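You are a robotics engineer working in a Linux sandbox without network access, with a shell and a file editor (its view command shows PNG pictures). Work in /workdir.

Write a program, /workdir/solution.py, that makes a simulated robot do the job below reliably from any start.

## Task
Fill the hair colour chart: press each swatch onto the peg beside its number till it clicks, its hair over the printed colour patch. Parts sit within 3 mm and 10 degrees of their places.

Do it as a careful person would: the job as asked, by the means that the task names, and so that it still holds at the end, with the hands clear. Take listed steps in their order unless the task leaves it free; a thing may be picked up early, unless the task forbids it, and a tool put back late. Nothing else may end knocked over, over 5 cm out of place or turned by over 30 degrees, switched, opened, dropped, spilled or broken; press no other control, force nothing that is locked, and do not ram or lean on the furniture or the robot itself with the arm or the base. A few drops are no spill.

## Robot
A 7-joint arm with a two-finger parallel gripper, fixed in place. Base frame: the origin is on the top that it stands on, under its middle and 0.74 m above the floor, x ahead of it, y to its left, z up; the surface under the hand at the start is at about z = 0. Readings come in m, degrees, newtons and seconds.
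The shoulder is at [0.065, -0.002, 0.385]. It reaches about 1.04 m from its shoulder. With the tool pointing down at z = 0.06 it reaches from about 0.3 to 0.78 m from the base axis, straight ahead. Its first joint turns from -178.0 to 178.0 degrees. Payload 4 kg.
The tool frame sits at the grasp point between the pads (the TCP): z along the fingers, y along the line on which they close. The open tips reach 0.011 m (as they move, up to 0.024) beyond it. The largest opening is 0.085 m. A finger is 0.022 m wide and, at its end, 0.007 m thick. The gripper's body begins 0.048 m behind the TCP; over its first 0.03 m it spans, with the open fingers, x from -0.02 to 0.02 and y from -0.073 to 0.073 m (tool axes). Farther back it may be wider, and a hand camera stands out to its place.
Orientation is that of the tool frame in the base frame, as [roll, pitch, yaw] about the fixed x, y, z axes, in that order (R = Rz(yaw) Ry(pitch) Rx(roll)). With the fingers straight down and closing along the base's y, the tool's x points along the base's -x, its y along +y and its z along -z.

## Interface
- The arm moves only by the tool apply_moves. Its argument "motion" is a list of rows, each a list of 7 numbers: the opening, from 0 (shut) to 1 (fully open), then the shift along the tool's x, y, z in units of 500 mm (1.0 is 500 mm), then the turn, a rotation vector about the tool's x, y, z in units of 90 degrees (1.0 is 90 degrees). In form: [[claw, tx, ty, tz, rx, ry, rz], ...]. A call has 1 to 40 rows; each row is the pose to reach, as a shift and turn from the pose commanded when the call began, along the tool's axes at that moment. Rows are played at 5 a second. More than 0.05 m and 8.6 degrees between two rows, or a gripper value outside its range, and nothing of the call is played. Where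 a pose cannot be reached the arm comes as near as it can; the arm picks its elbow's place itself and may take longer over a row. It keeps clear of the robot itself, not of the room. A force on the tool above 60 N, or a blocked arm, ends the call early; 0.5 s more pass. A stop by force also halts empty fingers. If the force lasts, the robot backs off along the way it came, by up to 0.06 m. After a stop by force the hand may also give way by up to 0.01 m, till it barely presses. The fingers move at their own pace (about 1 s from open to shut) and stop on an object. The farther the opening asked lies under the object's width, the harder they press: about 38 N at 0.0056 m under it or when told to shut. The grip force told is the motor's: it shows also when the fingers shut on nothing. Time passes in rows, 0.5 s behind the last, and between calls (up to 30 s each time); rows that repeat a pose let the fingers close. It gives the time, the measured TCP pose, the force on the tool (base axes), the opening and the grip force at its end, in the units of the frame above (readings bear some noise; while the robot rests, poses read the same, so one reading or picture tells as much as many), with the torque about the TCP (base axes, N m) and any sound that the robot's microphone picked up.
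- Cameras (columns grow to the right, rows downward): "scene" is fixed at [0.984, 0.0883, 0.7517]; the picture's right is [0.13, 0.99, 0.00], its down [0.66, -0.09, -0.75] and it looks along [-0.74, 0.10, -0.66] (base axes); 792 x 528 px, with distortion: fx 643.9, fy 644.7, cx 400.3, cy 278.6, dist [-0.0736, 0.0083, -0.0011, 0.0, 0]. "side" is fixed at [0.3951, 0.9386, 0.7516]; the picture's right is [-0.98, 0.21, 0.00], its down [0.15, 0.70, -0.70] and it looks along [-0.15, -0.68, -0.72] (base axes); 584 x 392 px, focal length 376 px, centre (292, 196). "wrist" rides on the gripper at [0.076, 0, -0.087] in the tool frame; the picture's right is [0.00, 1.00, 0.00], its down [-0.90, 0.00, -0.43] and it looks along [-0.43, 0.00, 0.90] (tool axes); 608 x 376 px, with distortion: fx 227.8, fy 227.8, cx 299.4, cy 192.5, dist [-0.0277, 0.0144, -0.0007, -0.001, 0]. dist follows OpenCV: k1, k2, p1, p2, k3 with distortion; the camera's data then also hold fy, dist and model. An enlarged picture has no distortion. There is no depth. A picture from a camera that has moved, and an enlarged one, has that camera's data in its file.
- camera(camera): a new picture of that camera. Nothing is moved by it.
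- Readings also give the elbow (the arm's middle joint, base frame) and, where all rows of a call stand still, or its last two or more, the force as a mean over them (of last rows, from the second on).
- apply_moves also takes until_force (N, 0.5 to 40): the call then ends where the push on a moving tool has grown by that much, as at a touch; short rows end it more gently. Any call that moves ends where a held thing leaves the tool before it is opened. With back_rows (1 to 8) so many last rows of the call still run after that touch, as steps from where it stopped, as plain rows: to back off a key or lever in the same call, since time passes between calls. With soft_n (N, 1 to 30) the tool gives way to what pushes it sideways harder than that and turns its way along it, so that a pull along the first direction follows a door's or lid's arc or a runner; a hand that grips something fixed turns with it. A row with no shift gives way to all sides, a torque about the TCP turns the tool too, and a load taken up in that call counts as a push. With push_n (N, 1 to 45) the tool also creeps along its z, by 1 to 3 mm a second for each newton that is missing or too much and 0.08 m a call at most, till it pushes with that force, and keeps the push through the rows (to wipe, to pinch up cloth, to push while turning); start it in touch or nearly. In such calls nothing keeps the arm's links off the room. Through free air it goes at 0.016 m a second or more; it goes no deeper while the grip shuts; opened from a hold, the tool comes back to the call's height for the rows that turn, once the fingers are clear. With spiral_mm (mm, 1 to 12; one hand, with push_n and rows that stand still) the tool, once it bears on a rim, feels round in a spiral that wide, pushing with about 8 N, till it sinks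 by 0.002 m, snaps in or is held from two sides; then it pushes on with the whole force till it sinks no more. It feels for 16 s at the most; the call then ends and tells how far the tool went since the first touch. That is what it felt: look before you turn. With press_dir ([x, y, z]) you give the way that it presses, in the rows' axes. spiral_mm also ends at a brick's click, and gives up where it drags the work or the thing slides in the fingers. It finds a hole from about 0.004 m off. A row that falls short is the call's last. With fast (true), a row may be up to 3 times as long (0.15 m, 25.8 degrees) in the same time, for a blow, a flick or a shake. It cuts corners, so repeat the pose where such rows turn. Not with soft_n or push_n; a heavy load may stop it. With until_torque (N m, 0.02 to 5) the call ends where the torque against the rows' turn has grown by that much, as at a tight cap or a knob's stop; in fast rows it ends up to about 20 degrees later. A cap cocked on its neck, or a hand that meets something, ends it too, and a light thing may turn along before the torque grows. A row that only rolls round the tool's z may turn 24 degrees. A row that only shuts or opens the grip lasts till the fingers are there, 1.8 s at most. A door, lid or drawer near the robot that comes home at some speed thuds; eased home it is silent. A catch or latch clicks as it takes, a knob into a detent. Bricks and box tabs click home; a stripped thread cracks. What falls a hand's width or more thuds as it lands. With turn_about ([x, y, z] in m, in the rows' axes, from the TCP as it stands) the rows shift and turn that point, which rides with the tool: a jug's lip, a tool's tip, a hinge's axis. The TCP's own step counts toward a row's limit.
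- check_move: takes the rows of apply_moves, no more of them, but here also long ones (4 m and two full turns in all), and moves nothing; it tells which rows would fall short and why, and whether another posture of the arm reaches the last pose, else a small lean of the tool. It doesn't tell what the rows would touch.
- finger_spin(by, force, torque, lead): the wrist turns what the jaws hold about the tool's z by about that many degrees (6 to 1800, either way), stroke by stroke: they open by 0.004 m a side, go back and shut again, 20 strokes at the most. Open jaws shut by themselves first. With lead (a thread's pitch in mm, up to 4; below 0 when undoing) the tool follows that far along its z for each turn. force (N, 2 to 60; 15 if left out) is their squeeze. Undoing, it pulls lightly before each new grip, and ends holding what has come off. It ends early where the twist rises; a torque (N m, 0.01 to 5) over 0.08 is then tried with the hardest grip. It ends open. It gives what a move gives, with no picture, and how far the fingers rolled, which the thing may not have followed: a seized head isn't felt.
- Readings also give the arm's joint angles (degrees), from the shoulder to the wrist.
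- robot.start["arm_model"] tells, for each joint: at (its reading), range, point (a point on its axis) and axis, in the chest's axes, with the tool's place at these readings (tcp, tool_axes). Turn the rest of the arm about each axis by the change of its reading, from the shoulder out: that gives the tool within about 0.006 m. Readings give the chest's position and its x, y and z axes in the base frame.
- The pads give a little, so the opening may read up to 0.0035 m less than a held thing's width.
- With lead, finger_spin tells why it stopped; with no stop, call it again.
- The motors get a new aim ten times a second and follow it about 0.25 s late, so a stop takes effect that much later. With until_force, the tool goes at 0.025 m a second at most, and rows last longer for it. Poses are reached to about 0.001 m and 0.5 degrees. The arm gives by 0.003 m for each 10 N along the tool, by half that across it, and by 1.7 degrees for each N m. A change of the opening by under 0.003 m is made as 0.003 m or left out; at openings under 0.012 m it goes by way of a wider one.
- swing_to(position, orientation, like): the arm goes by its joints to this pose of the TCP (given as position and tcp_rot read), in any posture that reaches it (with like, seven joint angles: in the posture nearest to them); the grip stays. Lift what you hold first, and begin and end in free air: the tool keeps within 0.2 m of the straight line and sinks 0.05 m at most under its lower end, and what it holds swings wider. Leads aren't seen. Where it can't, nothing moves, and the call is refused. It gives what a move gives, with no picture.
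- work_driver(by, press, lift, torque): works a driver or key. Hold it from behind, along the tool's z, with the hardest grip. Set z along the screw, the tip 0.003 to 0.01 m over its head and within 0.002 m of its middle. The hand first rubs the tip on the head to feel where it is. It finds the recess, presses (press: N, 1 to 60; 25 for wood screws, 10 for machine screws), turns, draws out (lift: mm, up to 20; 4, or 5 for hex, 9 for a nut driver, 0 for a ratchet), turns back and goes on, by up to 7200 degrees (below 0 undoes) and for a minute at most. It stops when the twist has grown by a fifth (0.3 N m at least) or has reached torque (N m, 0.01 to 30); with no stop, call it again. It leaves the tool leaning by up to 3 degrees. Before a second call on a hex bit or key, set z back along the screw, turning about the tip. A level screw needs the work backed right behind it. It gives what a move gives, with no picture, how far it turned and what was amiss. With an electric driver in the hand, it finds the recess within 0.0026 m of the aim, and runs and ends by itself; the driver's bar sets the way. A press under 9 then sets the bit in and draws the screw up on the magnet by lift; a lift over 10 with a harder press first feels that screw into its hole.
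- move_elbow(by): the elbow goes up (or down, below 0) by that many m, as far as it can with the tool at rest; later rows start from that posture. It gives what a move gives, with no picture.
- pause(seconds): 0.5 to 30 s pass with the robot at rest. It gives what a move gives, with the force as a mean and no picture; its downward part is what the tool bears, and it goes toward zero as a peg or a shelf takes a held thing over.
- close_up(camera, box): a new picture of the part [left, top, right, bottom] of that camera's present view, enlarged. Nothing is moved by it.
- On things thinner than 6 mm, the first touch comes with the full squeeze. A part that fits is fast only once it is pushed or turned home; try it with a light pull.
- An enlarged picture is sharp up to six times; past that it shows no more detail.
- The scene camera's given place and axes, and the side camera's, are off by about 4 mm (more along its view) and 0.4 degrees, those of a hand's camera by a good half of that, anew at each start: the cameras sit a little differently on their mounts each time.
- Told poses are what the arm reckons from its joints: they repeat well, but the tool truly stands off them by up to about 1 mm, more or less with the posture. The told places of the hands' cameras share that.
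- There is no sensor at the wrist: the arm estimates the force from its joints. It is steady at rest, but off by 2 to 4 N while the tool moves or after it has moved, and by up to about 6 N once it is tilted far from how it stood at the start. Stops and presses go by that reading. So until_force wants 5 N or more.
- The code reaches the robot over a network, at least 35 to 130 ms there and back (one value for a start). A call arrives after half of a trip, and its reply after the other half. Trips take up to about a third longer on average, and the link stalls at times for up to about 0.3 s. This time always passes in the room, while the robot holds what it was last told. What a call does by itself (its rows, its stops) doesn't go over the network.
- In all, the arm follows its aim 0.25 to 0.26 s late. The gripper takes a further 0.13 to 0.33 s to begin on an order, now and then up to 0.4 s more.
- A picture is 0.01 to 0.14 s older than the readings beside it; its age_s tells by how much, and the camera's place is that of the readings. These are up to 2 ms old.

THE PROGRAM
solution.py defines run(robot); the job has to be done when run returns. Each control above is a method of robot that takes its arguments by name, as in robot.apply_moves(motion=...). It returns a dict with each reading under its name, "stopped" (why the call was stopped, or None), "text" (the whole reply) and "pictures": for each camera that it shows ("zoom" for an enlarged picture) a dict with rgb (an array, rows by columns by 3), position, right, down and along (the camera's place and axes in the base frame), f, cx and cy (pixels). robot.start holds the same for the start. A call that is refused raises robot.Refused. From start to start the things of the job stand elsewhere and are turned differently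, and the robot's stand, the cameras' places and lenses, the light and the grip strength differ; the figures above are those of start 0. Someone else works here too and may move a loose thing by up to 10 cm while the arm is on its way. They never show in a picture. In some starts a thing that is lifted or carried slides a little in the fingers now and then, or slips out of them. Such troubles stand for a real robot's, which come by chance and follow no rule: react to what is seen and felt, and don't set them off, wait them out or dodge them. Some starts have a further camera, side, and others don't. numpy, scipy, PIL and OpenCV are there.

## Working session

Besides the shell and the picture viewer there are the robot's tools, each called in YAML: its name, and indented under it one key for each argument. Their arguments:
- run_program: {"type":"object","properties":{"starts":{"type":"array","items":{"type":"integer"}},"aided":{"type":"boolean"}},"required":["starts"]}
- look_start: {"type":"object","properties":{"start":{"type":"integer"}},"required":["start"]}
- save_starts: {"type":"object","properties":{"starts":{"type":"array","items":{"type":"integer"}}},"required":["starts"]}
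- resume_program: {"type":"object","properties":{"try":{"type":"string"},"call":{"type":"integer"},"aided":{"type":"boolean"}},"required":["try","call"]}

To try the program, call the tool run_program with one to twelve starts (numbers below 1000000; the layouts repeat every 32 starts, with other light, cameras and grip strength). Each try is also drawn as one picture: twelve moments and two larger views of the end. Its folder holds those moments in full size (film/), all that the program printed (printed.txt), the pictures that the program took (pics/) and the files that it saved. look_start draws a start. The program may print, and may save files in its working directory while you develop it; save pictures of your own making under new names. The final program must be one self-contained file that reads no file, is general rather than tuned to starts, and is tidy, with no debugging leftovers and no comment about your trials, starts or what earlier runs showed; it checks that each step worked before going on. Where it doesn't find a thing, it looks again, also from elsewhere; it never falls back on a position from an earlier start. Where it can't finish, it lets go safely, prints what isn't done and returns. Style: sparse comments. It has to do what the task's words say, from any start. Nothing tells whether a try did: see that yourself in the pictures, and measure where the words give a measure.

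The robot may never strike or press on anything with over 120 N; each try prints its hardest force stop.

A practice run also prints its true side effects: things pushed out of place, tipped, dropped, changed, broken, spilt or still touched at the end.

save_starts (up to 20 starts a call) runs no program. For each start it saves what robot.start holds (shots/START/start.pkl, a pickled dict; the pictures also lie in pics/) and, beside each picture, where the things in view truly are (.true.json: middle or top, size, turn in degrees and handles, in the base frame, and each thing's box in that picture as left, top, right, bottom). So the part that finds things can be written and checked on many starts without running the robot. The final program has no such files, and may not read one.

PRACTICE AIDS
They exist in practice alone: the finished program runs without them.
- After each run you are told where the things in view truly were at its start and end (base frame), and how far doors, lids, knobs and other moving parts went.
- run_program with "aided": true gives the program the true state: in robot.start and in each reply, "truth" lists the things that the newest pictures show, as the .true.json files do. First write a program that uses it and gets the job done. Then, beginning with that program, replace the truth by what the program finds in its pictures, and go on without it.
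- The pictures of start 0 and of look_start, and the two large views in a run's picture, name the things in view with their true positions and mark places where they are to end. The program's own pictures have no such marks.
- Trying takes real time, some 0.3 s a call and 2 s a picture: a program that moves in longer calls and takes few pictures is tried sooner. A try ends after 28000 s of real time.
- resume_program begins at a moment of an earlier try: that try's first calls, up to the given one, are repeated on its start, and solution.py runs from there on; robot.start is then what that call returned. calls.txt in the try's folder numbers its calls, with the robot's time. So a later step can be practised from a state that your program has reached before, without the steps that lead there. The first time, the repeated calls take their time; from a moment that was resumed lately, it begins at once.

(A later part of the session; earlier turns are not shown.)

```bash
cd /workdir && sed -n 520,1040p solution.py
```

```text
            box = [int(round(v)) for v in (*corner, *(corner + span))]
            picture = self.robot.close_up(camera='wrist', box=box)['pictures']['zoom']
        view = View(picture, self.mount)
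        self.T = view.told @ inverse(self.told_camera)
        return view


# ---------------------------------------------------------------- the swatches

def signature(ink, blob):
    """A blob's middle and stretch, and the spectrum of the ink on rings once that is undone."""
    values, vectors = np.linalg.eigh(np.cov(blob.T))
    stretch = vectors * np.sqrt(np.maximum(values, 1e-6)) @ vectors.T
    turns = np.radians(np.arange(0, 360, 3))
    rings = np.linspace(0.3, 2.3, 11)[:, None, None] * np.stack([np.cos(turns), np.sin(turns)], -1)
    seen = sample(ink, (blob.mean(0) + rings @ stretch)[..., ::-1])
    seen = (seen - seen.mean()) * np.sqrt(rings[:, :1, 0])
    return blob.mean(0), stretch, np.fft.rfft(seen / (np.linalg.norm(seen) + 1e-9))


def tint(colour, paper):
    return np.log(colour / np.maximum(paper, 1) + 0.05)


class Face(Print):
    """The dark marks on one face of a head.

    stroke is a little more than their width, sag the face's slope when it lies uppermost, and
    vagueness how much less they tell of the pose than a label does. On a shaded face, darkness
    along the rim is taken for shadow.
    """

    def __init__(self, outlines, on_head, stroke, sag, vagueness=1, shaded=False):
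        super().__init__(outlines, 0.5 * MM)
        step = 0.3 * MM
        self.on_head, self.stroke, self.sag, self.vagueness = on_head, stroke, sag, vagueness
        self.window = np.ones((round(stroke / step) | 1,) * 2, np.uint8)
        self.rim = len(self.window) * shaded
        ink, self.grid = render(outlines, HEAD[:2] / 2 - 1.8 * MM, step)
        self.ink = cv2.GaussianBlur(ink, (0, 0), 1.2)
        middle, stretch, self.spectrum = signature(self.ink, np.argwhere(ink > 0.5))
        self.middle, self.stretch = self.grid[0, 0] + flat(middle * step), stretch * step

    def poses(self, view, middle, affine):
        """The two poses, mirrored about the line of sight, that give this shape in the view."""
        spots = middle + np.vstack([[0, 0], affine.T * MM])
        rays = unit(view.rays(spots[:, ::-1]))
        slopes = (rays[1:] - rays[0]) / MM
        sides, sizes, _ = np.linalg.svd(slopes)
        sink = np.sqrt(1 - (sizes[1] / sizes[0]) ** 2) * sides[:, 1]
        for sign in (1, -1):
            x, y = slopes / sizes[0] + sign * np.outer(sink, rays[0])
            turn = turn_of(np.column_stack([x, y, np.cross(x, y)]))
            yield view.T @ pose(rays[0] / sizes[0], turn) @ pose(-self.middle)

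    def resting(self, T):
        """Guesses of how a swatch near the pose T lies: with this face on top, or at its side."""
        on_top = self.on_head[2, 2] * unit(UP + self.sag * unit(flat(T[:2, 0])))
        return (0, facing(T, on_top)), (15, facing(T, unit(flat(T[:2, 2]))))

    def likeness(self, view, T):
        seen = sample(view.white, view.project(carry(T, self.grid)))
        seen = cv2.GaussianBlur(seen, (0, 0), 0.8)
        paper = cv2.morphologyEx(np.pad(seen, self.rim, 'edge'), cv2.MORPH_CLOSE, self.window)
        paper = paper[tuple(slice(self.rim, self.rim + n) for n in seen.shape)]
        return correlation(-seen / (paper + 5), self.ink)

    def fit(self, view, T, turns):
        """The likeness and the swatch's pose, once the face is fitted to the view from T on."""
        T, _ = fit_pose([view], [self], T, [6 * MM] * 3 + turns, np.array([1.4, 1.1, 1.1]) * MM)
        return self.likeness(view, T), T @ inverse(self.on_head)


class Swatch:
    """A swatch's number, the colour of its hair, its peg and where it is now."""
    ON_HEAD, MIDDLE = pose(UP * HEAD), UP * HEAD / 2
    SOCKET = Face([rectangle(0, SOCKET_HALF)], pose(turn=[180, 0, 0]), 8 * MM, 0.32, 4)
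    HAIR = np.array([[x, y, 11.5 - x / 6] for x in (19, 24, 29, 34) for y in (-5, 0, 5)]) * MM
    SHAPE = np.vstack([block((-9, -12, 0), (9, 12, 16), 2), block((9, -10, 4), (20, 10, 13), 2),
                       block((20, -10, 3), (30, 10, 10), 2), block((30, -8, 2), (40, 8, 6), 2)])

    def __init__(self, number, colour, peg):
        taller, wider, shift = LABEL_SETTING.get(number, (0, 0, 0))
        outlines = [o * [1 + taller / 100, 1 + wider / 100] + [0, shift * MM]
                    for o in typeset(number)]
        self.label, self.held_label = (Face(outlines, self.ON_HEAD, 5.2 * MM, 0.06, shaded=shaded)
                                       for shaded in (False, True))
        self.number, self.colour, self.peg = number, colour, peg
        self.T = self.last_seen = None
        self.seated, self.grain, self.guesses, self.tries = False, np.inf, None, Counter()

    def colour_miss(self, view, T, face):
        """How far the picture is from coloured hair and a white head, with the swatch at T."""
        paper = sample(view.rgb, view.project(carry(T @ face.on_head, face.grid[::3, ::3])))
        paper = np.percentile(paper, 75, (0, 1))

        def misses(points, colour, shade, shown=True):
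            pixels = view.project(carry(T, points))
            off = tint(sample(view.soft, pixels), paper) - colour
            off = 1.7 * off.std(1) + shade * np.abs(off.mean(1))
            return np.where(view.holds(pixels) & shown, off, 0.1 + shade).mean()

        to_eye = unit(carry(inverse(T), view.T[:3, 3])) * np.linspace(0, 0.05, 20)[:, None, None]
        hidden = (np.abs(self.HAIR + to_eye - self.MIDDLE) < HEAD / 2).all(2).any(0)
        far_side = carry(face.on_head, flat(rectangle(0, HEAD[:2] / 2 - 2 * MM), 2 * MM - HEAD[2]))
        return misses(self.HAIR, self.colour, 0.3, ~hidden) + misses(far_side, 0, 0)

    def put(self, T, grain=np.inf, others=()):
        self.T, self.last_seen = T, carry(T, self.MIDDLE)
        self.grain, self.guesses = grain, [(0, T), *others]


class Sighting:
    """A face of a swatch in one view, with the poses that fit it and their merits."""

    def __init__(self, swatch, face, view, fits):
        self.swatch, self.face, self.view = swatch, face, view
        self.likeness, T = max(fits, key=first)
        self.options = [(score - 0.08 * swatch.colour_miss(view, T, face), T) for score, T in fits]
        self.merit = max(merit for merit, _ in self.options)
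        self.at = (T @ face.on_head)[:3, 3]
        self.sight = unit(self.at - view.T[:3, 3])
        self.grain = face.vagueness * np.linalg.norm(self.at - view.T[:3, 3]) / view.f[0]
        self.expected = swatch.T is not None and self.covers(swatch.last_seen, 26 * MM)

    def covers(self, point, within=10 * MM):
        return np.linalg.norm(np.cross(self.sight, point - self.at)) < within

    def weigh(self, guesses=None):
        """(doubt, pose) for each pose that fits, the best first, given an earlier such list."""
        guesses = guesses or [guess for _, T in self.options for guess in self.face.resting(T)]
        ranked = []
        for merit, T in self.options:
            doubt, guess = min(((d + angle(T[:3, 2], G[:3, 2]) + 0.2 * angle(T[:3, 0], G[:3, 0]), G)
                                for d, G in guesses), key=first)
            askew = np.degrees(np.arccos(min(1, np.abs(T[2, :3]).max())))
            ranked.append((doubt + 0.4 * askew - 1200 * merit, T, guess))
        (least, best, guess), *others = sorted(ranked, key=first)
        # A small face's slope is vague: it stays as guessed unless the picture speaks against that.
        kept = facing(best @ self.face.on_head, (guess @ self.face.on_head)[:3, 2])
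        likeness, kept = self.face.fit(self.view, kept, [0.01, 0.01, 5])
        if likeness > self.likeness - 0.001 - 8 * self.grain:
            best = kept
        return [(0, best)] + [(doubt - least, T) for doubt, T, _ in others]


def ink_blobs(view, level, stroke):
    """The picture's ink, and the blobs and pairs of blobs that have the size of a number."""
    def per_mm(pixels):
        sinking = np.maximum(-(view.rays(pixels) @ view.T[2, :3]), 0.05)
        return view.f[0] * MM * sinking / (view.T[2, 3] - level)

    scale = per_mm(view.size / 2)[0]
    kernel = np.ones((2 * int(stroke / MM / 2 * scale + 1) + 1,) * 2, np.uint8)
    smooth = cv2.GaussianBlur(view.rgb.mean(2), (0, 0), max(0.4, 0.15 * scale))
    ink = 1 - (smooth + 8) / (cv2.morphologyEx(smooth, cv2.MORPH_CLOSE, kernel) + 8)
    found = []
    for share in (0.5, 0.3):
        mask = ink > np.maximum(share * cv2.dilate(ink, kernel), 0.13)
        _, parts, stats, middles = cv2.connectedComponentsWithStats(mask.astype(np.uint8))
        middles = np.nan_to_num(middles)
        scales = per_mm(middles)
        areas, lengths = stats[:, 4] / scales ** 2, stats[:, 2:4].max(1) / scales
        blobs = {}
        for k in np.flatnonzero((areas > 6) & (areas < 170) & (lengths < 30) & (stats[:, 4] > 12)):
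            left, top, width, height = stats[k, :4]
            blobs[k] = np.argwhere(parts[top:top + height, left:left + width] == k) + [top, left]
        found += [np.vstack([blobs[a], blobs[b]]) for a, b in itertools.combinations(blobs, 2)
                  if np.hypot(*(middles[a] - middles[b])) < 12.5 * scales[a]] + list(blobs.values())
    return cv2.GaussianBlur(ink, (0, 0), 0.25 * scale), found


def read_faces(view, wanted, level, heights):
    """Sightings of the wanted swatches' faces, near the height level and within heights."""
    swatches, faces = list(wanted), list(wanted.values())
    ink, blobs = ink_blobs(view, level, faces[0].stroke)
    spectra = np.conj([face.spectrum for face in faces])
    eye = view.T[:3, 3]

    def plausible(T):
        return (heights[0] - 8 * MM < T[2, 3] < heights[1] + 8 * MM
                and angle(T[:3, 2], unit(eye - T[:3, 3])) < 71)

    found = []
    for blob in blobs:
        ray = view.T[:3, :3] @ unit(view.rays(blob.mean(0)[::-1])[0])
        if any(s.likeness > 0.97 and s.covers(eye + ray * (ray @ (s.at - eye))) for s in found):
            continue
        middle, stretch, spectrum = signature(ink, blob)
        match = np.fft.irfft((spectra * spectrum).sum(1))
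        peaks = ((match == ndimage.maximum_filter1d(match, 15, mode='wrap'))
                 & (match > max(0.62, match.max() - 0.12)))
        peaks = sorted(np.argwhere(peaks), key=lambda p: -match[tuple(p)])
        fits = defaultdict(list)
        for k, turn in peaks[:4]:
            face = faces[k]
            affine = stretch @ pose(turn=[0, 0, 3 * turn])[:2, :2] @ inverse(face.stretch)
            for T in face.poses(view, middle, affine):
                factor = (eye[2] - np.clip(T[2, 3], *heights)) / max(eye[2] - T[2, 3], MM)
                T[:3, 3] = eye + factor * (T[:3, 3] - eye)
                if abs(factor - 1) < 0.15 and face.likeness(view, T) > 0.6:
                    likeness, T = face.fit(view, T, [15] * 3)
                    if likeness > 0.84 and plausible(T @ face.on_head):
                        fits[k].append((likeness, T))
        found += [Sighting(swatches[k], faces[k], view, fits[k]) for k in fits]
    return found


def distinct(sightings):
    best = []
    for s in sorted(sightings, key=lambda s: -s.merit):
        if s.merit > 0.83 and not any(s.swatch is o.swatch or o.covers(s.at) for o in best):
            best.append(s)
    return best


# ---------------------------------------------------------------- the chart

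def match_plan(view, layout, step, around, radius, headings):
    """Where a layout best matches the view's picture of a level plane: a score and a pose."""
    count = int(radius / step)
    axis = np.arange(-count, count + 1) * step
    plan = sample(cv2.GaussianBlur(view.white, (0, 0), 1),
                  view.project(carry(around, flat(lattice(axis, axis)))))
    plan += 20 * (plan == 0) * (np.indices(plan.shape).sum(0) // 3 % 2).astype(np.float32)
    best = (-1, around)
    for heading in headings:
        spin = cv2.getRotationMatrix2D((count, count), -heading, 1)
        spun = cv2.warpAffine(plan, spin, plan.shape, borderMode=cv2.BORDER_REFLECT)
        _, score, _, corner = cv2.minMaxLoc(cv2.matchTemplate(spun, layout, cv2.TM_CCOEFF_NORMED))
        if score > best[0]:
            middle = (np.array(corner[::-1]) + np.array(layout.shape) // 2 - count) * step
            best = (score, around @ pose(turn=[0, 0, heading]) @ pose(flat(middle)))
    return best


def spot_chart(view):
    """The best match of the chart's layout in a picture: its score and a rough pose."""
    step = 4 * MM
    cells = lattice(np.arange(-26, 27) * step, np.arange(-42, 43) * step)

    def box(middle, half):
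        return np.clip((half - np.abs(cells - middle)) / step + 0.5, 0, 1).prod(-1)

    layout = 0.45 + 0.55 * box(0, CHART_HALF)
    for peg in PEGS[:, :2]:
        layout -= 0.7 * box(peg + PATCH_AT, PATCH_HALF)
        layout -= 0.35 * box(peg + NUMBER_AT, np.array([8, 11]) * MM)
        layout -= 0.25 * box(peg, np.array([5, 6]) * MM)
    layout = cv2.GaussianBlur(layout.astype(np.float32), (0, 0), 0.7)
    level = pose(UP * (MAT_THICK + CHART_THICK))
    return match_plan(view, layout, step, level, 0.88, range(0, 360, 3))


def patch_outline(peg):
    return rectangle(peg[:2] + PATCH_AT, PATCH_HALF)


def calibrate(views, chart):
    """The chart's pose, the wrist camera's offset on its mount, and its true pose for each view."""
    def unpack(x):
        shift, mount, *strays = (pose(*part) for part in x.reshape(-1, 2, 3))
        return chart @ shift, mount, [v.told @ mount @ stray for v, stray in zip(views, strays)]

    def place(x):
        T, _, eyes = unpack(x)
        return inverse(eyes) @ T

    patches = Print([patch_outline(peg) for peg in PEGS], 2.9 * MM)
    spread = ([10 * MM, 10 * MM, 3 * MM, 0.1, 0.1, 3] + [3 * MM, 3 * MM, 4 * MM, 0.3, 0.3, 0.3]
              + ([0.5 * MM] * 3 + [0.08] * 3) * len(views))
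    x, hits = fit(views, [patches] * len(views), place, spread,
                  np.array([8, 8, 5, 3, 1.5, 1.5]) * MM)
    if hits.min() < 150:
        raise Setback('its pictures do not agree')
    return unpack(x)


class Chart:
    """The chart's pose, and what is printed beside each peg."""
    NUMBERS = [str(n) for n in range(1, 100)]
    SHAPE = np.vstack([block(flat(-CHART_HALF, -CHART_THICK) / MM, flat(CHART_HALF) / MM, 1.9)]
                      + [peg + block((-3, -5, 7), (3, 5, 8), 2) for peg in PEGS])

    def __init__(self, T, views):
        self.T = T
        drawn = [render(self.outlines(n), np.array([11, 14]) * MM, 0.5 * MM) for n in self.NUMBERS]
        inks = np.array([cv2.GaussianBlur(ink, (0, 0), 1).ravel() for ink, _ in drawn])
        self.inks, self.grid = unit(inks - inks.mean(1, keepdims=True)), drawn[0][1]
        self.swatches = [self.read_field(views, peg) for peg in PEGS]
        self.labels = {swatch: swatch.label for swatch in self.swatches}

    @staticmethod
    def outlines(number, at=0):
        return [o * CHART_TYPE_SCALE[len(number)] + at for o in typeset(number)]

    def read_number(self, view, T, peg):
        pixels = view.project(carry(T, peg + flat(NUMBER_AT) + self.grid))
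        seen = sample(view.white, pixels).ravel()
        scores = self.inks @ unit(seen.mean() - seen) * view.holds(pixels).all()
        return scores.max(), self.NUMBERS[scores.argmax()]

    def read_field(self, views, peg):
        score, number = max(self.read_number(view, self.T, peg) for view in views)
        colours = []
        for view in views:
            paper = view.project(carry(self.T, peg + flat(NUMBER_AT) + self.grid))
            patch = view.project(carry(self.T, peg + flat(PATCH_AT) + 0.45 * self.grid))
            if view.holds(paper).all() and view.holds(patch).all():
                colours.append(tint(np.median(sample(view.rgb, patch), (0, 1)),
                                    np.percentile(sample(view.rgb, paper), 75, (0, 1))))
        if score < 0.85 or not colours:
            raise Setback('a number on the chart is unreadable')
        # Glare pales a patch in some views, so one of the darker readings counts.
        return Swatch(number, sorted(colours, key=np.min)[len(colours) // 4], peg)

    def seat(self, swatch):
        return self.T @ pose(swatch.peg)

    def is_under(self, point):
        return (np.abs(carry(inverse(self.T), point)[:2]) < CHART_HALF).all()

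    def is_blocked(self, swatch):
        """Whether another, loose swatch lies at this one's place."""
        place = carry(self.seat(swatch), flat(PATCH_AT / 2))
        return any(np.linalg.norm(s.last_seen - place) < 55 * MM for s in self.swatches
                   if s is not swatch and not s.seated and s.last_seen is not None)

    def numbers(self):
        return [o for s in self.swatches for o in self.outlines(s.number, s.peg[:2] + NUMBER_AT)]

    def legible(self, view, T):
        readings = [(s, *self.read_number(view, T, s.peg)) for s in self.swatches]
        return [s for s, score, number in readings if score > 0.85 and number == s.number]

    def track(self, view, guess=None):
        """Refits the pose to the view, from the last one or a guess; False if that doesn't fit."""
        patches = [patch_outline(s.peg) for s in self.swatches if not s.seated]
        ink = Print(self.numbers() + patches, MM)
        start, tilt = (self.T, 0.03) if guess is None else (guess, 2)
        T, hits = fit_pose([view], [ink], start, [3 * MM] * 3 + [tilt, tilt, 1],
                           np.array([3, 2.5, 1.5, 1]) * MM)
        found = hits[0] > 150 and len(self.legible(view, T)) >= (1 if guess is None else 3)
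        if found:
            self.T = T
        return found

    def find_again(self, view):
        ink = render(self.numbers(), CHART_HALF, 2 * MM)[0]
        layout = cv2.GaussianBlur(ink, (0, 0), 3) - cv2.GaussianBlur(ink, (0, 0), 0.5)
        return self.track(view, match_plan(view, layout, 2 * MM, self.T, 0.36, range(-90, 91))[1])


# ---------------------------------------------------------------- the table top

def chroma(rgb):
    logs = np.log(rgb + 4)
    return logs - logs.mean(-1, keepdims=True)


def ground_masks(view, site):
    """The pixels that show bare mat and bare table; their colours are taken from round the site."""
    def commonest(xs, ys):
        quarter = lattice(np.linspace(*xs, 8), np.linspace(*ys, 16)).reshape(-1, 1, 2)
        spots = (quarter * rectangle(0, MM)).reshape(-1, 2)
        pixels = view.project(carry(site, flat(spots, -CHART_THICK)))
        seen = sample(view.soft, pixels)
        seen = seen[view.holds(pixels) & (seen.max(1) > 70)]
        close = np.linalg.norm(chroma(seen) - chroma(seen)[:, None], axis=2) < 0.05
        return seen[close[close.sum(1).argmax()]].mean(0) if len(seen) > 20 else np.full(3, 200)

    paper = chroma(commonest((0, 90), (0, 155)))
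    hues = chroma(view.soft) - paper
    masks = []
    for colour in commonest((0, 70), (180, 340)), commonest((130, 220), (0, 400)):
        hue = chroma(colour) - paper
        masks.append((np.linalg.norm(hues - 1.2 * hue, axis=2) < 0.65 * np.linalg.norm(hue))
                     & (view.soft.sum(2) > 0.35 * colour.sum()))
    return masks


class Table:
    """The space round the site. It counts as taken until bare ground was seen through it."""
    CELL, VOXEL = 2 * MM, 6 * MM
    HALF, TALLEST = np.array([0.45, 0.72]), 0.18

    def __init__(self, site):
        self.site = site
        self.frame = raised(site, -MAT_THICK - CHART_THICK)
        axes = [(np.arange(-n, n) + 0.5) * self.CELL for n in np.round(self.HALF / self.CELL)]
        self.cells = carry(self.frame, flat(lattice(*axes)))
        self.levels = np.arange(self.VOXEL / 2, self.TALLEST, self.VOXEL)
        self.voxels = self.cells[1::3, 1::3, None] + UP * self.levels[:, None]
        self.taken = np.ones(self.voxels.shape[:3], bool)
        self.seen = np.zeros((2,) + self.cells.shape[:2], bool)
        self.ground = np.zeros(self.cells.shape[:2], np.float32)
        self.distances = None

    def local(self, points):
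        return carry(inverse(self.frame), points) + flat(self.HALF)

    def index(self, points):
        ij = (self.local(points)[..., :2] / self.CELL).astype(int)
        return tuple(np.clip(ij, 0, np.array(self.ground.shape) - 1).T)

    def carve(self, view, known):
        """Frees the space before bare ground and known things; returns where small things lie."""
        bare = np.any(ground_masks(view, self.site), 0).astype(np.uint8)
        for points in known:
            pixels = view.project(points)
            pixels = pixels[view.holds(pixels, -20)]
            if len(pixels):
                outline = cv2.convexHull(np.round(pixels).astype(np.int32))
                cv2.polylines(cv2.fillConvexPoly(bare, outline, 1), [outline], True, 1, 3)
        bare = cv2.morphologyEx(bare, cv2.MORPH_CLOSE, np.ones((5, 5), np.uint8))
        _, parts, stats, middles = cv2.connectedComponentsWithStats(1 - bare)
        rays = view.rays(np.nan_to_num(middles)) @ view.T[:3, :3].T
        depths = (view.T[2, 3] - self.frame[2, 3] - HEAD[2]) / np.maximum(-rays[:, 2], 0.01)
        sizes = np.sqrt(stats[:, 4]) * depths / view.f[0]
        reach = 2 * int(0.008 * view.f[0]) + 1
        free = cv2.erode(bare | (sizes < 0.07)[parts], np.ones((reach, reach), np.uint8))

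        pixels = view.project(self.voxels[self.taken])
        columns, rows = np.clip(pixels + 0.5, 0, view.size - 1).astype(int).T
        self.taken[self.taken] = ~(view.holds(pixels) & (free[rows, columns] > 0))
        self.distances = None
        return list((view.T[:3, 3] + rays * depths[:, None])[(sizes > 0.011) & (sizes < 0.07)])

    def room(self, points):
        """How far each point is from anything bulky; below zero inside it."""
        if self.distances is None:
            supported = ndimage.maximum_filter(self.taken[..., self.levels < 0.09].any(-1), 5)
            bulk = self.taken & supported[..., None]
            self.distances = (ndimage.distance_transform_edt(~bulk) - 0.5) * self.VOXEL
        local = self.local(points)
        at = local.T / self.VOXEL - 0.5
        beside = ndimage.map_coordinates(self.distances, at, order=1, mode='nearest')
        return np.maximum(beside, local[:, 2] - self.TALLEST)

    def trace_mat(self, view):
        pixels = view.project(self.cells + UP * MAT_THICK)
        for seen, mask in zip(self.seen, ground_masks(view, self.site)):
            seen |= sample(mask.astype(np.float32), pixels) > 0.5
        mat = ndimage.binary_opening(self.seen[0] & ~self.seen[1], iterations=4)
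        parts = ndimage.label(mat)[0]
        near = (np.abs(carry(inverse(self.site), self.cells)[..., :2]) < CHART_HALF + 0.05).all(-1)
        corners = np.argwhere(mat & np.isin(parts, np.unique(parts[near])))[:, ::-1]
        self.ground[:] = 0
        if len(corners):
            outline = cv2.boxPoints(cv2.minAreaRect(corners.astype(np.float32)))
            cv2.fillConvexPoly(self.ground, np.int32(np.round(outline * 16)), MAT_THICK, shift=4)

    def relief(self, things, margin):
        """The height of the ground with these things on it, widened by a margin."""
        heights, points = self.ground.copy(), np.vstack(things)
        np.maximum.at(heights, self.index(points), self.local(points)[:, 2].astype(np.float32))
        across = 2 * round(margin / self.CELL) + 1
        disc = cv2.getStructuringElement(cv2.MORPH_ELLIPSE, (across, across))
        return cv2.dilate(heights, disc) + self.frame[2, 3]

    def clearance(self, relief, points):
        return (points[:, 2] - relief[self.index(points)]).min()

    def clear(self, relief, body, poses, above, beside):
        """Whether the body stays this far above the relief and beside bulky things."""
        return all(self.clearance(relief, points) > above and self.room(points).min() > beside
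                   for points in (carry(T, body) for T in poses))

    def free_spots(self, relief, radius=0.06):
        window = np.ones((2 * int(radius / self.CELL) + 1,) * 2, np.uint8)
        even = (cv2.dilate(relief, window) - cv2.erode(relief, window) < MM)[::12, ::12]
        spots = np.column_stack([self.cells[::12, ::12][even][:, :2], relief[::12, ::12][even]])
        return spots[self.room(spots) > radius]


# ---------------------------------------------------------------- the job

UPRIGHT = np.eye(4)

# The ways a swatch can lie, each with the trouble of getting it from there to its peg.
RESTS = [(100, UPRIGHT), (200, pose(UP * HEAD[0] / 2, [0, -90, 0])),
         (230, pose(UP * HEAD[1] / 2, [90, 0, 0])), (230, pose(UP * HEAD[1] / 2, [-90, 0, 0])),
         (330, pose(UP * 18 * MM, [0, 17, 0]) @ pose(turn=[180, 0, 0]))]

# What the jaws can close on: its middle (they close along y), its width and a cost.
HOLDS = {'head': (pose(Swatch.MIDDLE), HEAD[1], 0),
         'faces': (pose(Swatch.MIDDLE, [90, 0, 0]), HEAD[2], 0),
         'hair': (pose([20 * MM, 0, 8 * MM]), 20 * MM, 20),
         'ends': (pose([15.5 * MM, 0, 6 * MM], [0, 0, 90]), 49 * MM, 40)}

# Room for the hand: a cost, and the gap beside small things, above them and beside bulky ones.
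MARGINS = [(0, 6 * MM, 2.5 * MM, 20 * MM), (20, 2 * MM, 1.2 * MM, 8 * MM),
           (70, 2 * MM, 1.2 * MM, MM), (150, 2 * MM, -0.5 * MM, MM)]


class Grasp:
    """A way to hold a swatch; bite is how far the fingertips pass the middle of the part held."""

    def __init__(self, part, pitch, roll, flip, bite, shift):
        middle, self.width, cost = HOLDS[part]
        self.part, self.kind = part, (part, pitch, roll, flip)
        self.seats = part == 'head' and abs(pitch) < 36
        self.opening = self.width + (7 + abs(roll) / 5 if self.seats else 11) * MM
        back = TIP - shortening(self.width) - bite * MM
        self.holding = (middle @ pose(turn=[0, pitch, 0]) @ pose(turn=[roll, 0, 0])
                        @ pose([shift * MM, 0, back], [0, 0, flip]) @ DOWN)
        self.cost = cost + abs(roll) + 0.6 * (4 - bite) ** 2 + 2 * abs(4 - bite) + 0.25 * shift ** 2

    @cached_property
    def rest(self):
        """The best way for the swatch to lie when it is set down from this grasp, and its cost."""
        hand = carry(self.holding, hand_points(self.opening))
        lowest = 0 if self.seats else -2.5 * MM
        return next(((cost, rest) for cost, rest in RESTS if carry(rest, hand)[:, 2].min() > lowest
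                     and angle((rest @ self.holding)[:3, 2], -UP) < 50), (np.inf, None))


def all_grasps():
    """For each way of turning the hand, its grasps."""
    slight, flips = range(-32, 33, 8), (0, 180)
    kinds = [*itertools.product(HOLDS, (*slight, *range(45, 316, 15)), [0], flips),
```

```bash
cd /workdir && sed -n 1040,1573p solution.py
```

```text
    kinds = [*itertools.product(HOLDS, (*slight, *range(45, 316, 15)), [0], flips),
             *itertools.product(['head'], slight, (-14, -7, 7, 14), flips)]
    places = list(itertools.product((4, 2.5, 1, -1, -3), (0, -4, 4, -8, 8)))
    return [[Grasp(*kind, bite, shift) for bite, shift in places] for kind in kinds]


class Job:
    def __init__(self, robot):
        self.robot, self.arm = robot, Arm(robot)
        self.chart = self.table = self.held = self.grasp = self.holding = None
        self.hints = []
        self.grasps = all_grasps()

    # ---- getting about

    def things(self, without=None):
        """Points on the chart and on the swatches, where they were last seen."""
        poses = [self.chart.seat(s) if s.seated else s.guesses[0][1]
                 for s in self.chart.swatches if s.guesses and s is not without]
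        return [carry(self.chart.T, Chart.SHAPE)] + [carry(T, Swatch.SHAPE) for T in poses]

    def way(self, goal):
        """Up, across at the lowest clear height, and down."""
        arm = self.arm
        body = hand_points(max(arm.opening, arm.state['width']))
        if self.held:
            body = np.vstack([body, carry(inverse(self.holding), Swatch.SHAPE)])
        relief = self.table and self.table.relief(self.things(), 2 * MM)
        for height in (0.077, 0.11, 0.15, 0.19, 0.24):
            up, over = (raised(T, max(0, height - T[2, 3])) for T in (arm.aim, goal))
            across = arm.route(up, over, 10 * MM, 5)
            if self.table and self.table.clear(relief, body, across, 8 * MM, 8 * MM):
                break
        path, last = [], arm.aim
        for T, stride in (up, 20 * MM), (over, 45 * MM), (goal, 20 * MM):
            if not alike(last, T, MM, 1):
                path, last = path + arm.route(last, T, stride) + [T], T
        return path[:-1] + [goal]

    def unwind(self):
        """Lifts the hand well clear and puts the arm into its plainest posture."""
        arm = self.arm
        radius, bearing, *_, twist = arm.polar(arm.aim)
        radius = np.clip(radius, 0.36, 0.5)
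        high, plain = (arm.from_polar([radius, bearing, 0.28, 0, 0, np.clip(twist, -end, end)])
                       for end in (165, 110))
        arm.follow(self.way(high))
        if arm.T[2, 3] > 0.22:
            with suppress(self.robot.Refused):
                arm.swing(plain)

    def travel(self, goal, then=()):
        """False if the arm can't get to the goal and go on from there."""
        def attempt():
            path = self.way(goal)
            return self.arm.can_follow(path + list(then)) and self.arm.follow(path)

        if attempt():
            return True
        if self.arm.contortion() < 0.5:
            return False
        self.unwind()
        return attempt()

    def face(self, target, heading, distance, **slant):
        """Points the wrist camera at the target; False if no such pose is free."""
        poses = (T for more in (0, 0.06, 0.12)
                 for T in self.arm.vantages(target, heading, distance + more, **slant))
        if self.table:
            relief, body = self.table.relief(self.things(), 6 * MM), hand_points(self.arm.opening)
            poses = (T for T in poses if self.table.clear(relief, body, [T], 10 * MM, 20 * MM))
        for T in itertools.islice(poses, 10):
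            try:
                if self.travel(T):
                    return True
            except Setback:
                if self.held:
                    raise
        return False

    def heading(self):
        return np.degrees(np.arctan2(-self.arm.T[1, 0], -self.arm.T[0, 0]))

    # ---- finding things

    def fixed_views(self):
        return [View(self.robot.camera(camera=name)['pictures'][name])
                for name in self.robot.start['pictures'] if name != 'wrist']

    def find_chart(self):
        arm = self.arm
        for distance, bearing in (0.26, 20), (0.3, 65), (0.28, -25), (0.33, 45):
            fixed = self.fixed_views()
            score, guess = max(map(spot_chart, fixed + [arm.look()]), key=first)
            try:
                if score > 0.45:
                    return self.learn_chart(guess, distance, fixed)
            except Setback as setback:
                print(f'Looking for the chart again: {setback}')
            self.travel(arm.from_polar([0.38, bearing, 0.3, 0, 0, 0]))
        raise Setback('the chart was not found')

    def learn_chart(self, guess, distance, fixed):
        """Looks at the chart from four sides, which also shows how the wrist camera sits."""
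        arm = self.arm
        twist = arm.polar(guess @ DOWN)[5]
        sides = sorted(((0, 0, -0.04), (-90, 22, 0.05), (180, -20, 0.04), (90, 15, -0.05)),
                       key=lambda side: wrap(twist + side[0]), reverse=bool(arm.twist() > 0))
        close, wide = [], []
        for heading, pitch, along in sides:
            target = carry(guess, [0, along, 0])
            if self.face(target, turn_of(guess)[2] + heading, distance, pitch=pitch):
                close.append(arm.look(target, 0.125))
                wide.append(arm.look())
        if len(close) < 3:
            raise Setback('it is out of reach')
        T, arm.mount, eyes = calibrate(close, max(map(spot_chart, close), key=first)[1])
        for view, eye in zip(close + wide, eyes * 2):
            view.T = eye
        self.chart = Chart(T, close + wide)
        self.table = Table(pose(T[:3, 3], UP * turn_of(T)))
        for view in fixed + wide:
            self.hints += self.table.carve(view, self.things())
        for view in wide:
            self.table.trace_mat(view)

    def observe(self, target, half, upset=None):
        """Notes the swatches round the target by their labels, and an upset one by its socket."""
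        chart, view = self.chart, self.arm.look(target, half)

        def read(faces, lookalikes, within):
            return [s for s in read_faces(view, faces, target[2], (0.008, 0.055)) if s.expected
                    or not any(s.covers(carry(chart.T, at), within) for at in lookalikes)]

        printed = [s.peg + flat(NUMBER_AT) for s in chart.legible(view, chart.T)]
        sightings = read(chart.labels, printed, 10 * MM)
        if upset:
            sightings += read({upset: Swatch.SOCKET}, PEGS + UP * PEG_HEIGHT / 2, 6 * MM)
        return [s.swatch for s in distinct(sightings) if not s.swatch.seated and self.note(s)]

    def note(self, sighting):
        """Updates a swatch's pose; False if the sighting is not to be believed."""
        swatch, grain, known = sighting.swatch, sighting.grain, sighting.expected
        socket = sighting.face is Swatch.SOCKET
        unlikely = socket or swatch.T is not None or self.chart.is_under(sighting.at)
        if not known and unlikely and sighting.merit < 0.925:
            return False
        if not known or grain < max(1.3 * swatch.grain, 0.4 * MM):
            (_, T), *others = sighting.weigh(swatch.guesses if known else None)
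            # A distant face's depth is vague: slide it along the line of sight until it rests.
            relief, shape = self.table.relief(self.things(swatch), 0), carry(T, Swatch.SHAPE)
            slides = np.linspace(-1, 1, 31) * np.clip(20 * grain - 3 * MM, 0, 25 * MM)
            misfit, slide = min((abs(self.table.clearance(relief, shape + s * sighting.sight))
                                 + 0.2 * abs(s), s) for s in slides)
            if socket and not known and misfit > 10 * MM:
                return False
            swatch.put(pose(slide * sighting.sight) @ T, grain, others)
        return True

    def scan(self, target, half, upset=None):
        self.observe(target, half, upset)
        view = self.arm.look()
        self.hints += self.table.carve(view, self.things())
        self.table.trace_mat(view)

    def survey(self):
        site, arm = self.table.site, self.arm
        twist = arm.polar(site @ DOWN)[5]
        for end in sorted((1, -1), key=lambda e: abs(wrap(twist - 90 * e) - arm.twist())):
            for along, heading in (0.26, -90 * end), (0.41, -90 * end), (0.36, 180):
                target = carry(site, [0.01, along * end, 0])
                if self.face(target, turn_of(site)[2] + heading, 0.29):
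                    self.scan(target, 0.115)

    def unexplained(self, around, radius):
        """Places where something small was seen that is no known swatch, the likeliest first."""
        known = [carry(s.T, [15 * MM, 0, 0]) for s in self.chart.swatches if s.T is not None]
        left = [h for h in self.hints if all(np.linalg.norm((h - k)[:2]) > 0.03 for k in known)
                and np.linalg.norm(h - around) < radius]
        places = []
        while left:
            near = np.linalg.norm(np.array(left) - np.array(left)[:, None], axis=2) < 0.03
            group = near[near.sum(1).argmax()]
            places.append(np.array(left)[group].mean(0))
            left = list(np.array(left)[~group])
        return places[:3]

    def search_steps(self, swatch):
        """Ever wider ways of looking for a swatch; yields after each."""
        last, middle = swatch.last_seen, self.chart.T[:3, 3]
        if last is not None:
            self.hints = []
            for turn, distance, half in (0, 0.2, 0.07), (90, 0.29, 0.13):
                if self.face(last, self.heading() + turn, distance):
                    yield self.scan(last, half, swatch)
            for place in self.unexplained(last, 0.13)[:1] + [last] * int(self.chart.is_under(last)):
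                yield self.look_round(place, swatch)
            self.check_chart()
            yield self.observe(middle, 0.115, swatch)
            yield self.survey()
        on_chart = [carry(self.chart.T, [0, y, 0]) for y in (-0.1, 0, 0.1)]
        for places in self.unexplained(middle, 0.58), [last] * (last is not None), on_chart:
            for place in places:
                if self.face(place, self.heading(), 0.2):
                    yield self.observe(place, 0.08, swatch)
            for place in places:
                yield self.look_round(place, swatch)

    def look_round(self, place, swatch):
        """Looks at a place from all sides, until the swatch has shown twice."""
        shown = 0
        for side, twist in itertools.product((58, -58), range(-150, 151, 60)):
            heading = np.sign(side) * twist - self.arm.polar(pose(place) @ DOWN)[5]
            if shown < 2 and self.face(place, heading, 0.32, side=side):
                shown += swatch in self.observe(place, 0.07, swatch)

    def search(self, swatch):
        if not any(swatch.T is not None for _ in self.search_steps(swatch)):
            swatch.last_seen = self.chart.T[:3, 3]
            raise Setback('it was not found')

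    def check_chart(self):
        """Looks at the whole chart from above, and finds it again if it was moved."""
        chart, arm = self.chart, self.arm
        for turn in (180, 90, -90):
            if self.face(chart.T[:3, 3], turn_of(chart.T)[2] + turn, 0.3):
                view = arm.look(chart.T[:3, 3], 0.16)
                if chart.track(view) or chart.find_again(view):
                    return
        raise Setback('the chart is out of sight')

    # ---- taking a swatch

    def plan_grasps(self, swatch, lying, margins=MARGINS, most_trouble=np.inf, moving_cost=0):
        """Yields the grasps that freely reach the swatch as it is lying, the best first."""
        arm, table = self.arm, self.table
        options = []
        for family in self.grasps:
            T = lying @ family[0].holding
            hover, lean = T @ pose(-UP * HOVER), angle(T[:3, 2], -UP)
            if lean > 66 or not (arm.within_reach(T) and arm.within_reach(hover)):
                continue
            direct = family[0].seats and self.can_seat(swatch, family[0].holding)
            last = self.chart.seat(swatch) @ family[0].holding if direct else T
            slant = 90 - abs(90 - self.slant(family[0].holding))
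            twists = np.diff([arm.twist(), arm.polar(T)[5], arm.polar(last)[5]])
            cost = (0.4 * lean + 0.3 * direct * angle(last[:3, 2], -UP) + max(0, slant - 55)
                    + 0.03 * np.abs(twists).sum() + 30 * swatch.tries[family[0].kind]
                    + (0 if arm.is_near(hover) else moving_cost))
            for grasp in family:
                trouble = 0 if direct and grasp.rest[1] is UPRIGHT else grasp.rest[0]
                if trouble < most_trouble:
                    options += [(cost + grasp.cost + trouble + extra, grasp, *gaps)
                                for extra, *gaps in margins]
        reliefs = {m[1]: table.relief(self.things(swatch), m[1]) for m in margins}
        offered = set()
        for _, grasp, widening, above, beside in sorted(options, key=first):
            if grasp.kind not in offered:
                goal = lying @ grasp.holding
                way = [goal @ pose(-UP * back) for back in np.linspace(0, HOVER, 6)]
                way += [raised(way[-1], by) for by in (0.02, 0.05, 0.08)]
                if table.clear(reliefs[widening], hand_points(grasp.opening), way, above, beside):
                    offered.add(grasp.kind)
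                    yield grasp

    def slant(self, holding):
        """The angle at which the wrist camera sees the label of a swatch that is held like this."""
        return angle(unit((holding @ self.arm.camera)[:3, 3] - UP * HEAD), UP)

    def can_seat(self, swatch, holding):
        return (angle(holding[:3, 2], -UP) < 40 and self.slant(holding) < 66
                and self.arm.within_reach(self.chart.seat(swatch) @ holding))

    def confirm(self, swatch, halves=(0.055, 0.022)):
        """Measures the swatch again from where the hand is."""
        eye = (self.arm.T @ self.arm.camera)[:3, 3]
        slant = angle(swatch.T[:3, 2], unit(eye - swatch.last_seen))
        must_show = slant < 55 or (slant > 125 and swatch.T[2, 2] < -0.5)
        upset, halves = (swatch, halves[:1]) if slant > 90 else (None, halves)
        shows = all(swatch in self.observe(swatch.last_seen, half, upset) for half in halves)
        if must_show and not shows:
            swatch.T = None
            raise Setback('it is no longer where it was')

    def pick(self, swatch):
        arm = self.arm
        if arm.contortion() > 1:
            self.unwind()
        for looks in range(4):
            grasps = self.plan_grasps(swatch, swatch.T, moving_cost=20 * looks ** 2)
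            for grasp in itertools.islice(grasps, 25):
                goal, near, hover = (swatch.T @ grasp.holding @ pose(-UP * back)
                                     for back in (0, 20 * MM, HOVER))
                ready = looks > 0 and arm.state['width'] > grasp.opening - 2 * MM
                arm.opening = grasp.opening
                if ready and arm.is_near(hover):
                    path = arm.route(arm.aim, near, 5 * MM, 3) + arm.route(near, goal, 3.5 * MM)
                    if arm.can_follow(path):
                        return self.take(swatch, grasp, path, hover)
                elif self.travel(hover, [goal]):
                    break
            else:
                break
            self.confirm(swatch)
        heading = self.heading()
        for turn, side in (0, 0), (60, 40), (120, -40), (180, 40), (240, -40):
            if self.face(swatch.last_seen, heading + turn, 0.25, side=side):
                self.scan(swatch.last_seen, 0.05)
        swatch.T = None
        raise Setback('the hand has no room round it')

    def take(self, swatch, grasp, path, hover):
        arm = self.arm
        swatch.tries[grasp.kind] += 1
        arm.play(path, until_force=TOUCH + 1)
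        arrived = alike(arm.T, path[-1], 3 * MM, 3)
        if arrived and grasp.part == 'ends' and abs(swatch.T[2, 2]) > 0.7:
            arm.feel(-UP * 7 * MM, 1.4 * MM)  # the hair's tip lies on the ground
        if arrived and -4 * MM < arm.grip(0) - grasp.width < 5 * MM:
            self.held, self.grasp, self.holding = swatch, grasp, inverse(swatch.T) @ arm.T
            swatch.guesses = None
        else:
            arm.grip(grasp.opening)
        swatch.T = None
        if not self.held or angle(hover[:3, 2], -UP) > 10:
            lifted = raised(arm.aim, 4 * MM)
            arm.follow([lifted] + arm.route(lifted, hover, 15 * MM))
        if not self.held:
            raise Setback('the jaws missed it' if arrived else 'the hand touched something')

    def let_go(self, swatch):
        arm = self.arm
        swatch.put(arm.T @ inverse(self.holding))
        self.held = None
        arm.grip(arm.state['width'] + RELEASE)
        arm.play(arm.line(UP * 30 * MM, 12 * MM))

    def resting_places(self, swatch):
        """Poses on open ground for the held swatch, first those that suit its next grasp."""
        arm, table, (trouble, rest) = self.arm, self.table, self.grasp.rest
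        relief, body = table.relief(self.things(), 6 * MM), hand_points(self.grasp.opening)
        spots = table.free_spots(relief)
        outward = (spots - arm.shoulder)[:, :2]
        costs = (np.linalg.norm(spots - arm.T[:3, 3], axis=1)
                 + 3 * np.abs(np.linalg.norm(outward, axis=1) - 0.45)
                 - 6 * np.minimum(table.room(spots + UP * 0.1), 0.16))
        for choosy, k in itertools.product((True, False), np.argsort(costs)[:60:3]):
            poses = [pose(spots[k], UP * (turn_of(self.chart.T) + turn)) @ rest
                     for turn in (0, 45, -45, 90, -90, 135, -135, 180)]
            # The next grasp leans the way the label faces, and the arm leans best sideways.
            for T in sorted(poses, key=lambda T: round(abs(T[:2, 2] @ outward[k]), 2)):
                goal = T @ self.holding
                if arm.within_reach(goal) and table.clear(relief, body, [goal], -6 * MM, 20 * MM):
                    if not choosy or any(self.plan_grasps(swatch, T, MARGINS[:1], trouble)):
                        yield T

    def set_down(self, swatch):
        """Lays the swatch on open ground, as near to upright as this grasp allows."""
        for T in itertools.islice(self.resting_places(swatch), 30):
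            if self.travel(raised(T @ self.holding, 14 * MM), [T @ self.holding]):
                self.arm.feel(-UP * 20 * MM, 2 * MM)
                self.let_go(swatch)
                return swatch.put(T)
        raise Setback('there is no free place to lay it down')

    # ---- seating a swatch

    def measure_hold(self, swatch):
        """Updates how the swatch sits in the jaws, from a picture of its label."""
        arm = self.arm
        label = arm.T @ inverse(self.holding) @ Swatch.ON_HEAD
        view, z = arm.look(label[:3, 3], 18 * MM), label[2, 3]
        labels = {s: s.held_label for s in self.chart.swatches}
        for sighting in distinct(read_faces(view, labels, z, (z - 12 * MM, z + 12 * MM))):
            T = sighting.weigh([(0, label)])[0][1] @ Swatch.ON_HEAD
            if sighting.swatch is swatch and gap(T, label)[0] < 15 * MM:
                jaws = arm.T[:3, 1] * np.sign(arm.T[:3, 1] @ T[:3, 1])
                if angle(T[:3, 1], jaws) < 5:
                    T, _ = fit_pose([view], [swatch.label], turned(T, turn_between(T[:3, 1], jaws)),
                                    [3 * MM] * 3 + [0.03, 3, 1], [MM, 0.7 * MM])
                self.holding = Swatch.ON_HEAD @ inverse(T) @ arm.T
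                return
        raise Setback('its label does not show in the hand')

    def on_peg(self, swatch, T):
        offset = inverse(self.chart.seat(swatch)) @ T
        return (np.hypot(*offset[:2, 3]) < 3 * MM and offset[2, 3] < 4.5 * MM
                and np.linalg.norm(turn_of(offset)) < 10)

    def hover_over_peg(self, swatch):
        """Brings the swatch over its peg and measures both; False if this grasp can't seat it."""
        chart, checked = self.chart, False
        for _ in range(4):
            goal = chart.seat(swatch) @ self.holding
            if not (self.grasp.seats and self.can_seat(swatch, self.holding)
                    and self.travel(raised(goal, 28 * MM), [goal])):
                return False
            view = self.arm.look(carry(chart.T, swatch.peg * [1, 0.7, 1]), 0.085)
            if chart.track(view) or checked:
                self.measure_hold(swatch)
                if alike(goal, chart.seat(swatch) @ self.holding, 6 * MM, 6):
                    return True
            else:
                self.check_chart()
                checked = True
        raise Setback('it could not be lined up with its peg')

    def insert(self, swatch):
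        arm = self.arm
        for nudge in np.array([[0, 0], [0, 0], [1, 0], [-1, 0], [0, 1], [0, -1]]) * 1.1 * MM:
            if not self.hover_over_peg(swatch):
                return self.set_down(swatch)
            seat = self.chart.seat(swatch)
            arm.settle(seat @ pose(flat(nudge, PEG_HEIGHT + 3 * MM)) @ self.holding)
            arm.clicked = False
            arm.feel(-seat[:3, 2] * (PEG_HEIGHT + 6 * MM), 1.4 * MM)
            if arm.clicked or self.on_peg(swatch, arm.T @ inverse(self.holding)):
                self.let_go(swatch)
                swatch.seated = arm.clicked
                if not swatch.seated:
                    self.confirm(swatch, [0.022])
                return
            arm.play(arm.line(seat[:3, 2] * 15 * MM, 5 * MM))
        raise Setback('it does not go onto its peg')

    def press_home(self, swatch):
        """Presses a swatch that sits on its peg with the shut fingertips."""
        arm, seat = self.arm, self.chart.seat(swatch)
        poses = [seat @ Swatch.ON_HEAD @ pose(turn=[0, pitch, 0])
                 @ pose([-np.sign(pitch) * FINGER_HALF, 0, TIP + MM], [0, 0, flip]) @ DOWN
                 for pitch in range(-32, 33, 8) for flip in (0, 180)]
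        poses.sort(key=lambda T: 3 * angle(T[:3, 2], -UP) + gap(T, arm.T)[1])
        arm.opening = 0
        if not any(self.travel(raised(T, 7 * MM), [T]) for T in poses if arm.within_reach(T)):
            raise Setback('it cannot be pressed from above')
        if arm.state['width'] > 3 * MM:
            arm.grip(0)
        arm.clicked, unloaded = False, np.array(arm.state['ft_force'])
        if arm.feel(-seat[:3, 2] * 14 * MM, 2 * MM):
            arm.press(seat[:3, 2], unloaded, [38, 48, 53])
        arm.play(arm.line(seat[:3, 2] * 40 * MM, 14 * MM))
        swatch.seated = arm.clicked
        if not swatch.seated:
            swatch.T = None
            raise Setback('it did not click')

    # ---- the whole

    def fit_swatch(self, swatch):
        for _ in range(6):
            if swatch.T is None:
                self.search(swatch)
            if self.on_peg(swatch, swatch.T):
                self.press_home(swatch)
            else:
                self.pick(swatch)
                self.insert(swatch)
            if swatch.seated:
                return
        raise Setback('no grasp suits its peg')

    def recover(self):
        """Gets the hand empty after a setback; returns the swatch if it has fallen out."""
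        arm, swatch = self.arm, self.held
        if swatch and arm.grip(0) > 8 * MM:
            try:
                self.set_down(swatch)
            except Setback:
                if self.held and arm.grip(0) > 8 * MM:
                    arm.feel(-UP * (arm.T[2, 3] - TIP), 3 * MM)
                    self.let_go(swatch)
        fallen, self.held = self.held, None
        if fallen:
            fallen.last_seen = flat(arm.T[:2, 3], self.chart.T[2, 3])
        arm.opening = max(HEAD[1] + RELEASE, arm.opening)
        return fallen

    def inspect(self):
        """Looks over the chart; a swatch that isn't seen on its peg no longer counts as done."""
        chart = self.chart
        unseen = [s for s in chart.swatches if s.seated]
        self.check_chart()
        for turn, along in itertools.product((180, -90), (-0.07, 0.05)):
            target = carry(chart.T, [0, along, HEAD[2]])
            if unseen and self.face(target, turn_of(chart.T)[2] + turn, 0.22):
                view = self.arm.look(target, 0.085)
                chart.track(view)
                for swatch in list(unseen):
                    label = chart.seat(swatch) @ Swatch.ON_HEAD
                    T, _ = fit_pose([view], [swatch.label], label,
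                                    [2 * MM, 2 * MM, 0.1 * MM, 0.1, 0.1, 5], [1.4 * MM, 1.1 * MM])
                    if swatch.label.likeness(view, T) > 0.88 and alike(T, label, 2 * MM, 7):
                        unseen.remove(swatch)
        for swatch in unseen:
            swatch.put(chart.seat(swatch))
            swatch.seated, swatch.T = False, None

    def fill(self):
        self.find_chart()
        self.survey()
        chart, setbacks, fallen = self.chart, Counter(), None

        def due():
            return sorted((s for s in chart.swatches if not s.seated and setbacks[s] < 8),
                          key=lambda s: (s is not fallen, chart.is_blocked(s), setbacks[s] // 2,
                                         s.T is not None))

        for _ in range(3):
            while swatch := next(iter(due()), None):
                try:
                    self.fit_swatch(swatch)
                except Setback as setback:
                    print(f'Swatch {swatch.number}: {setback}')
                    setbacks[swatch] += 1
                    fallen = self.recover()
            self.inspect()
            if not due():
                break

    def withdraw(self):
        with suppress(Setback, self.robot.Refused):
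            self.recover()
            self.arm.follow(self.way(raised(self.arm.aim, max(0, 0.18 - self.arm.aim[2, 3]))))


def run(robot):
    job = Job(robot)
    try:
        job.fill()
    except (Setback, robot.Refused) as setback:
        print(f'Stopped: {setback}')
    job.withdraw()
    left = [s.number for s in job.chart.swatches if not s.seated] if job.chart else ['all']
    print(f'Swatches not done: {", ".join(left)}' if left else 'All swatches are on their pegs.')
```

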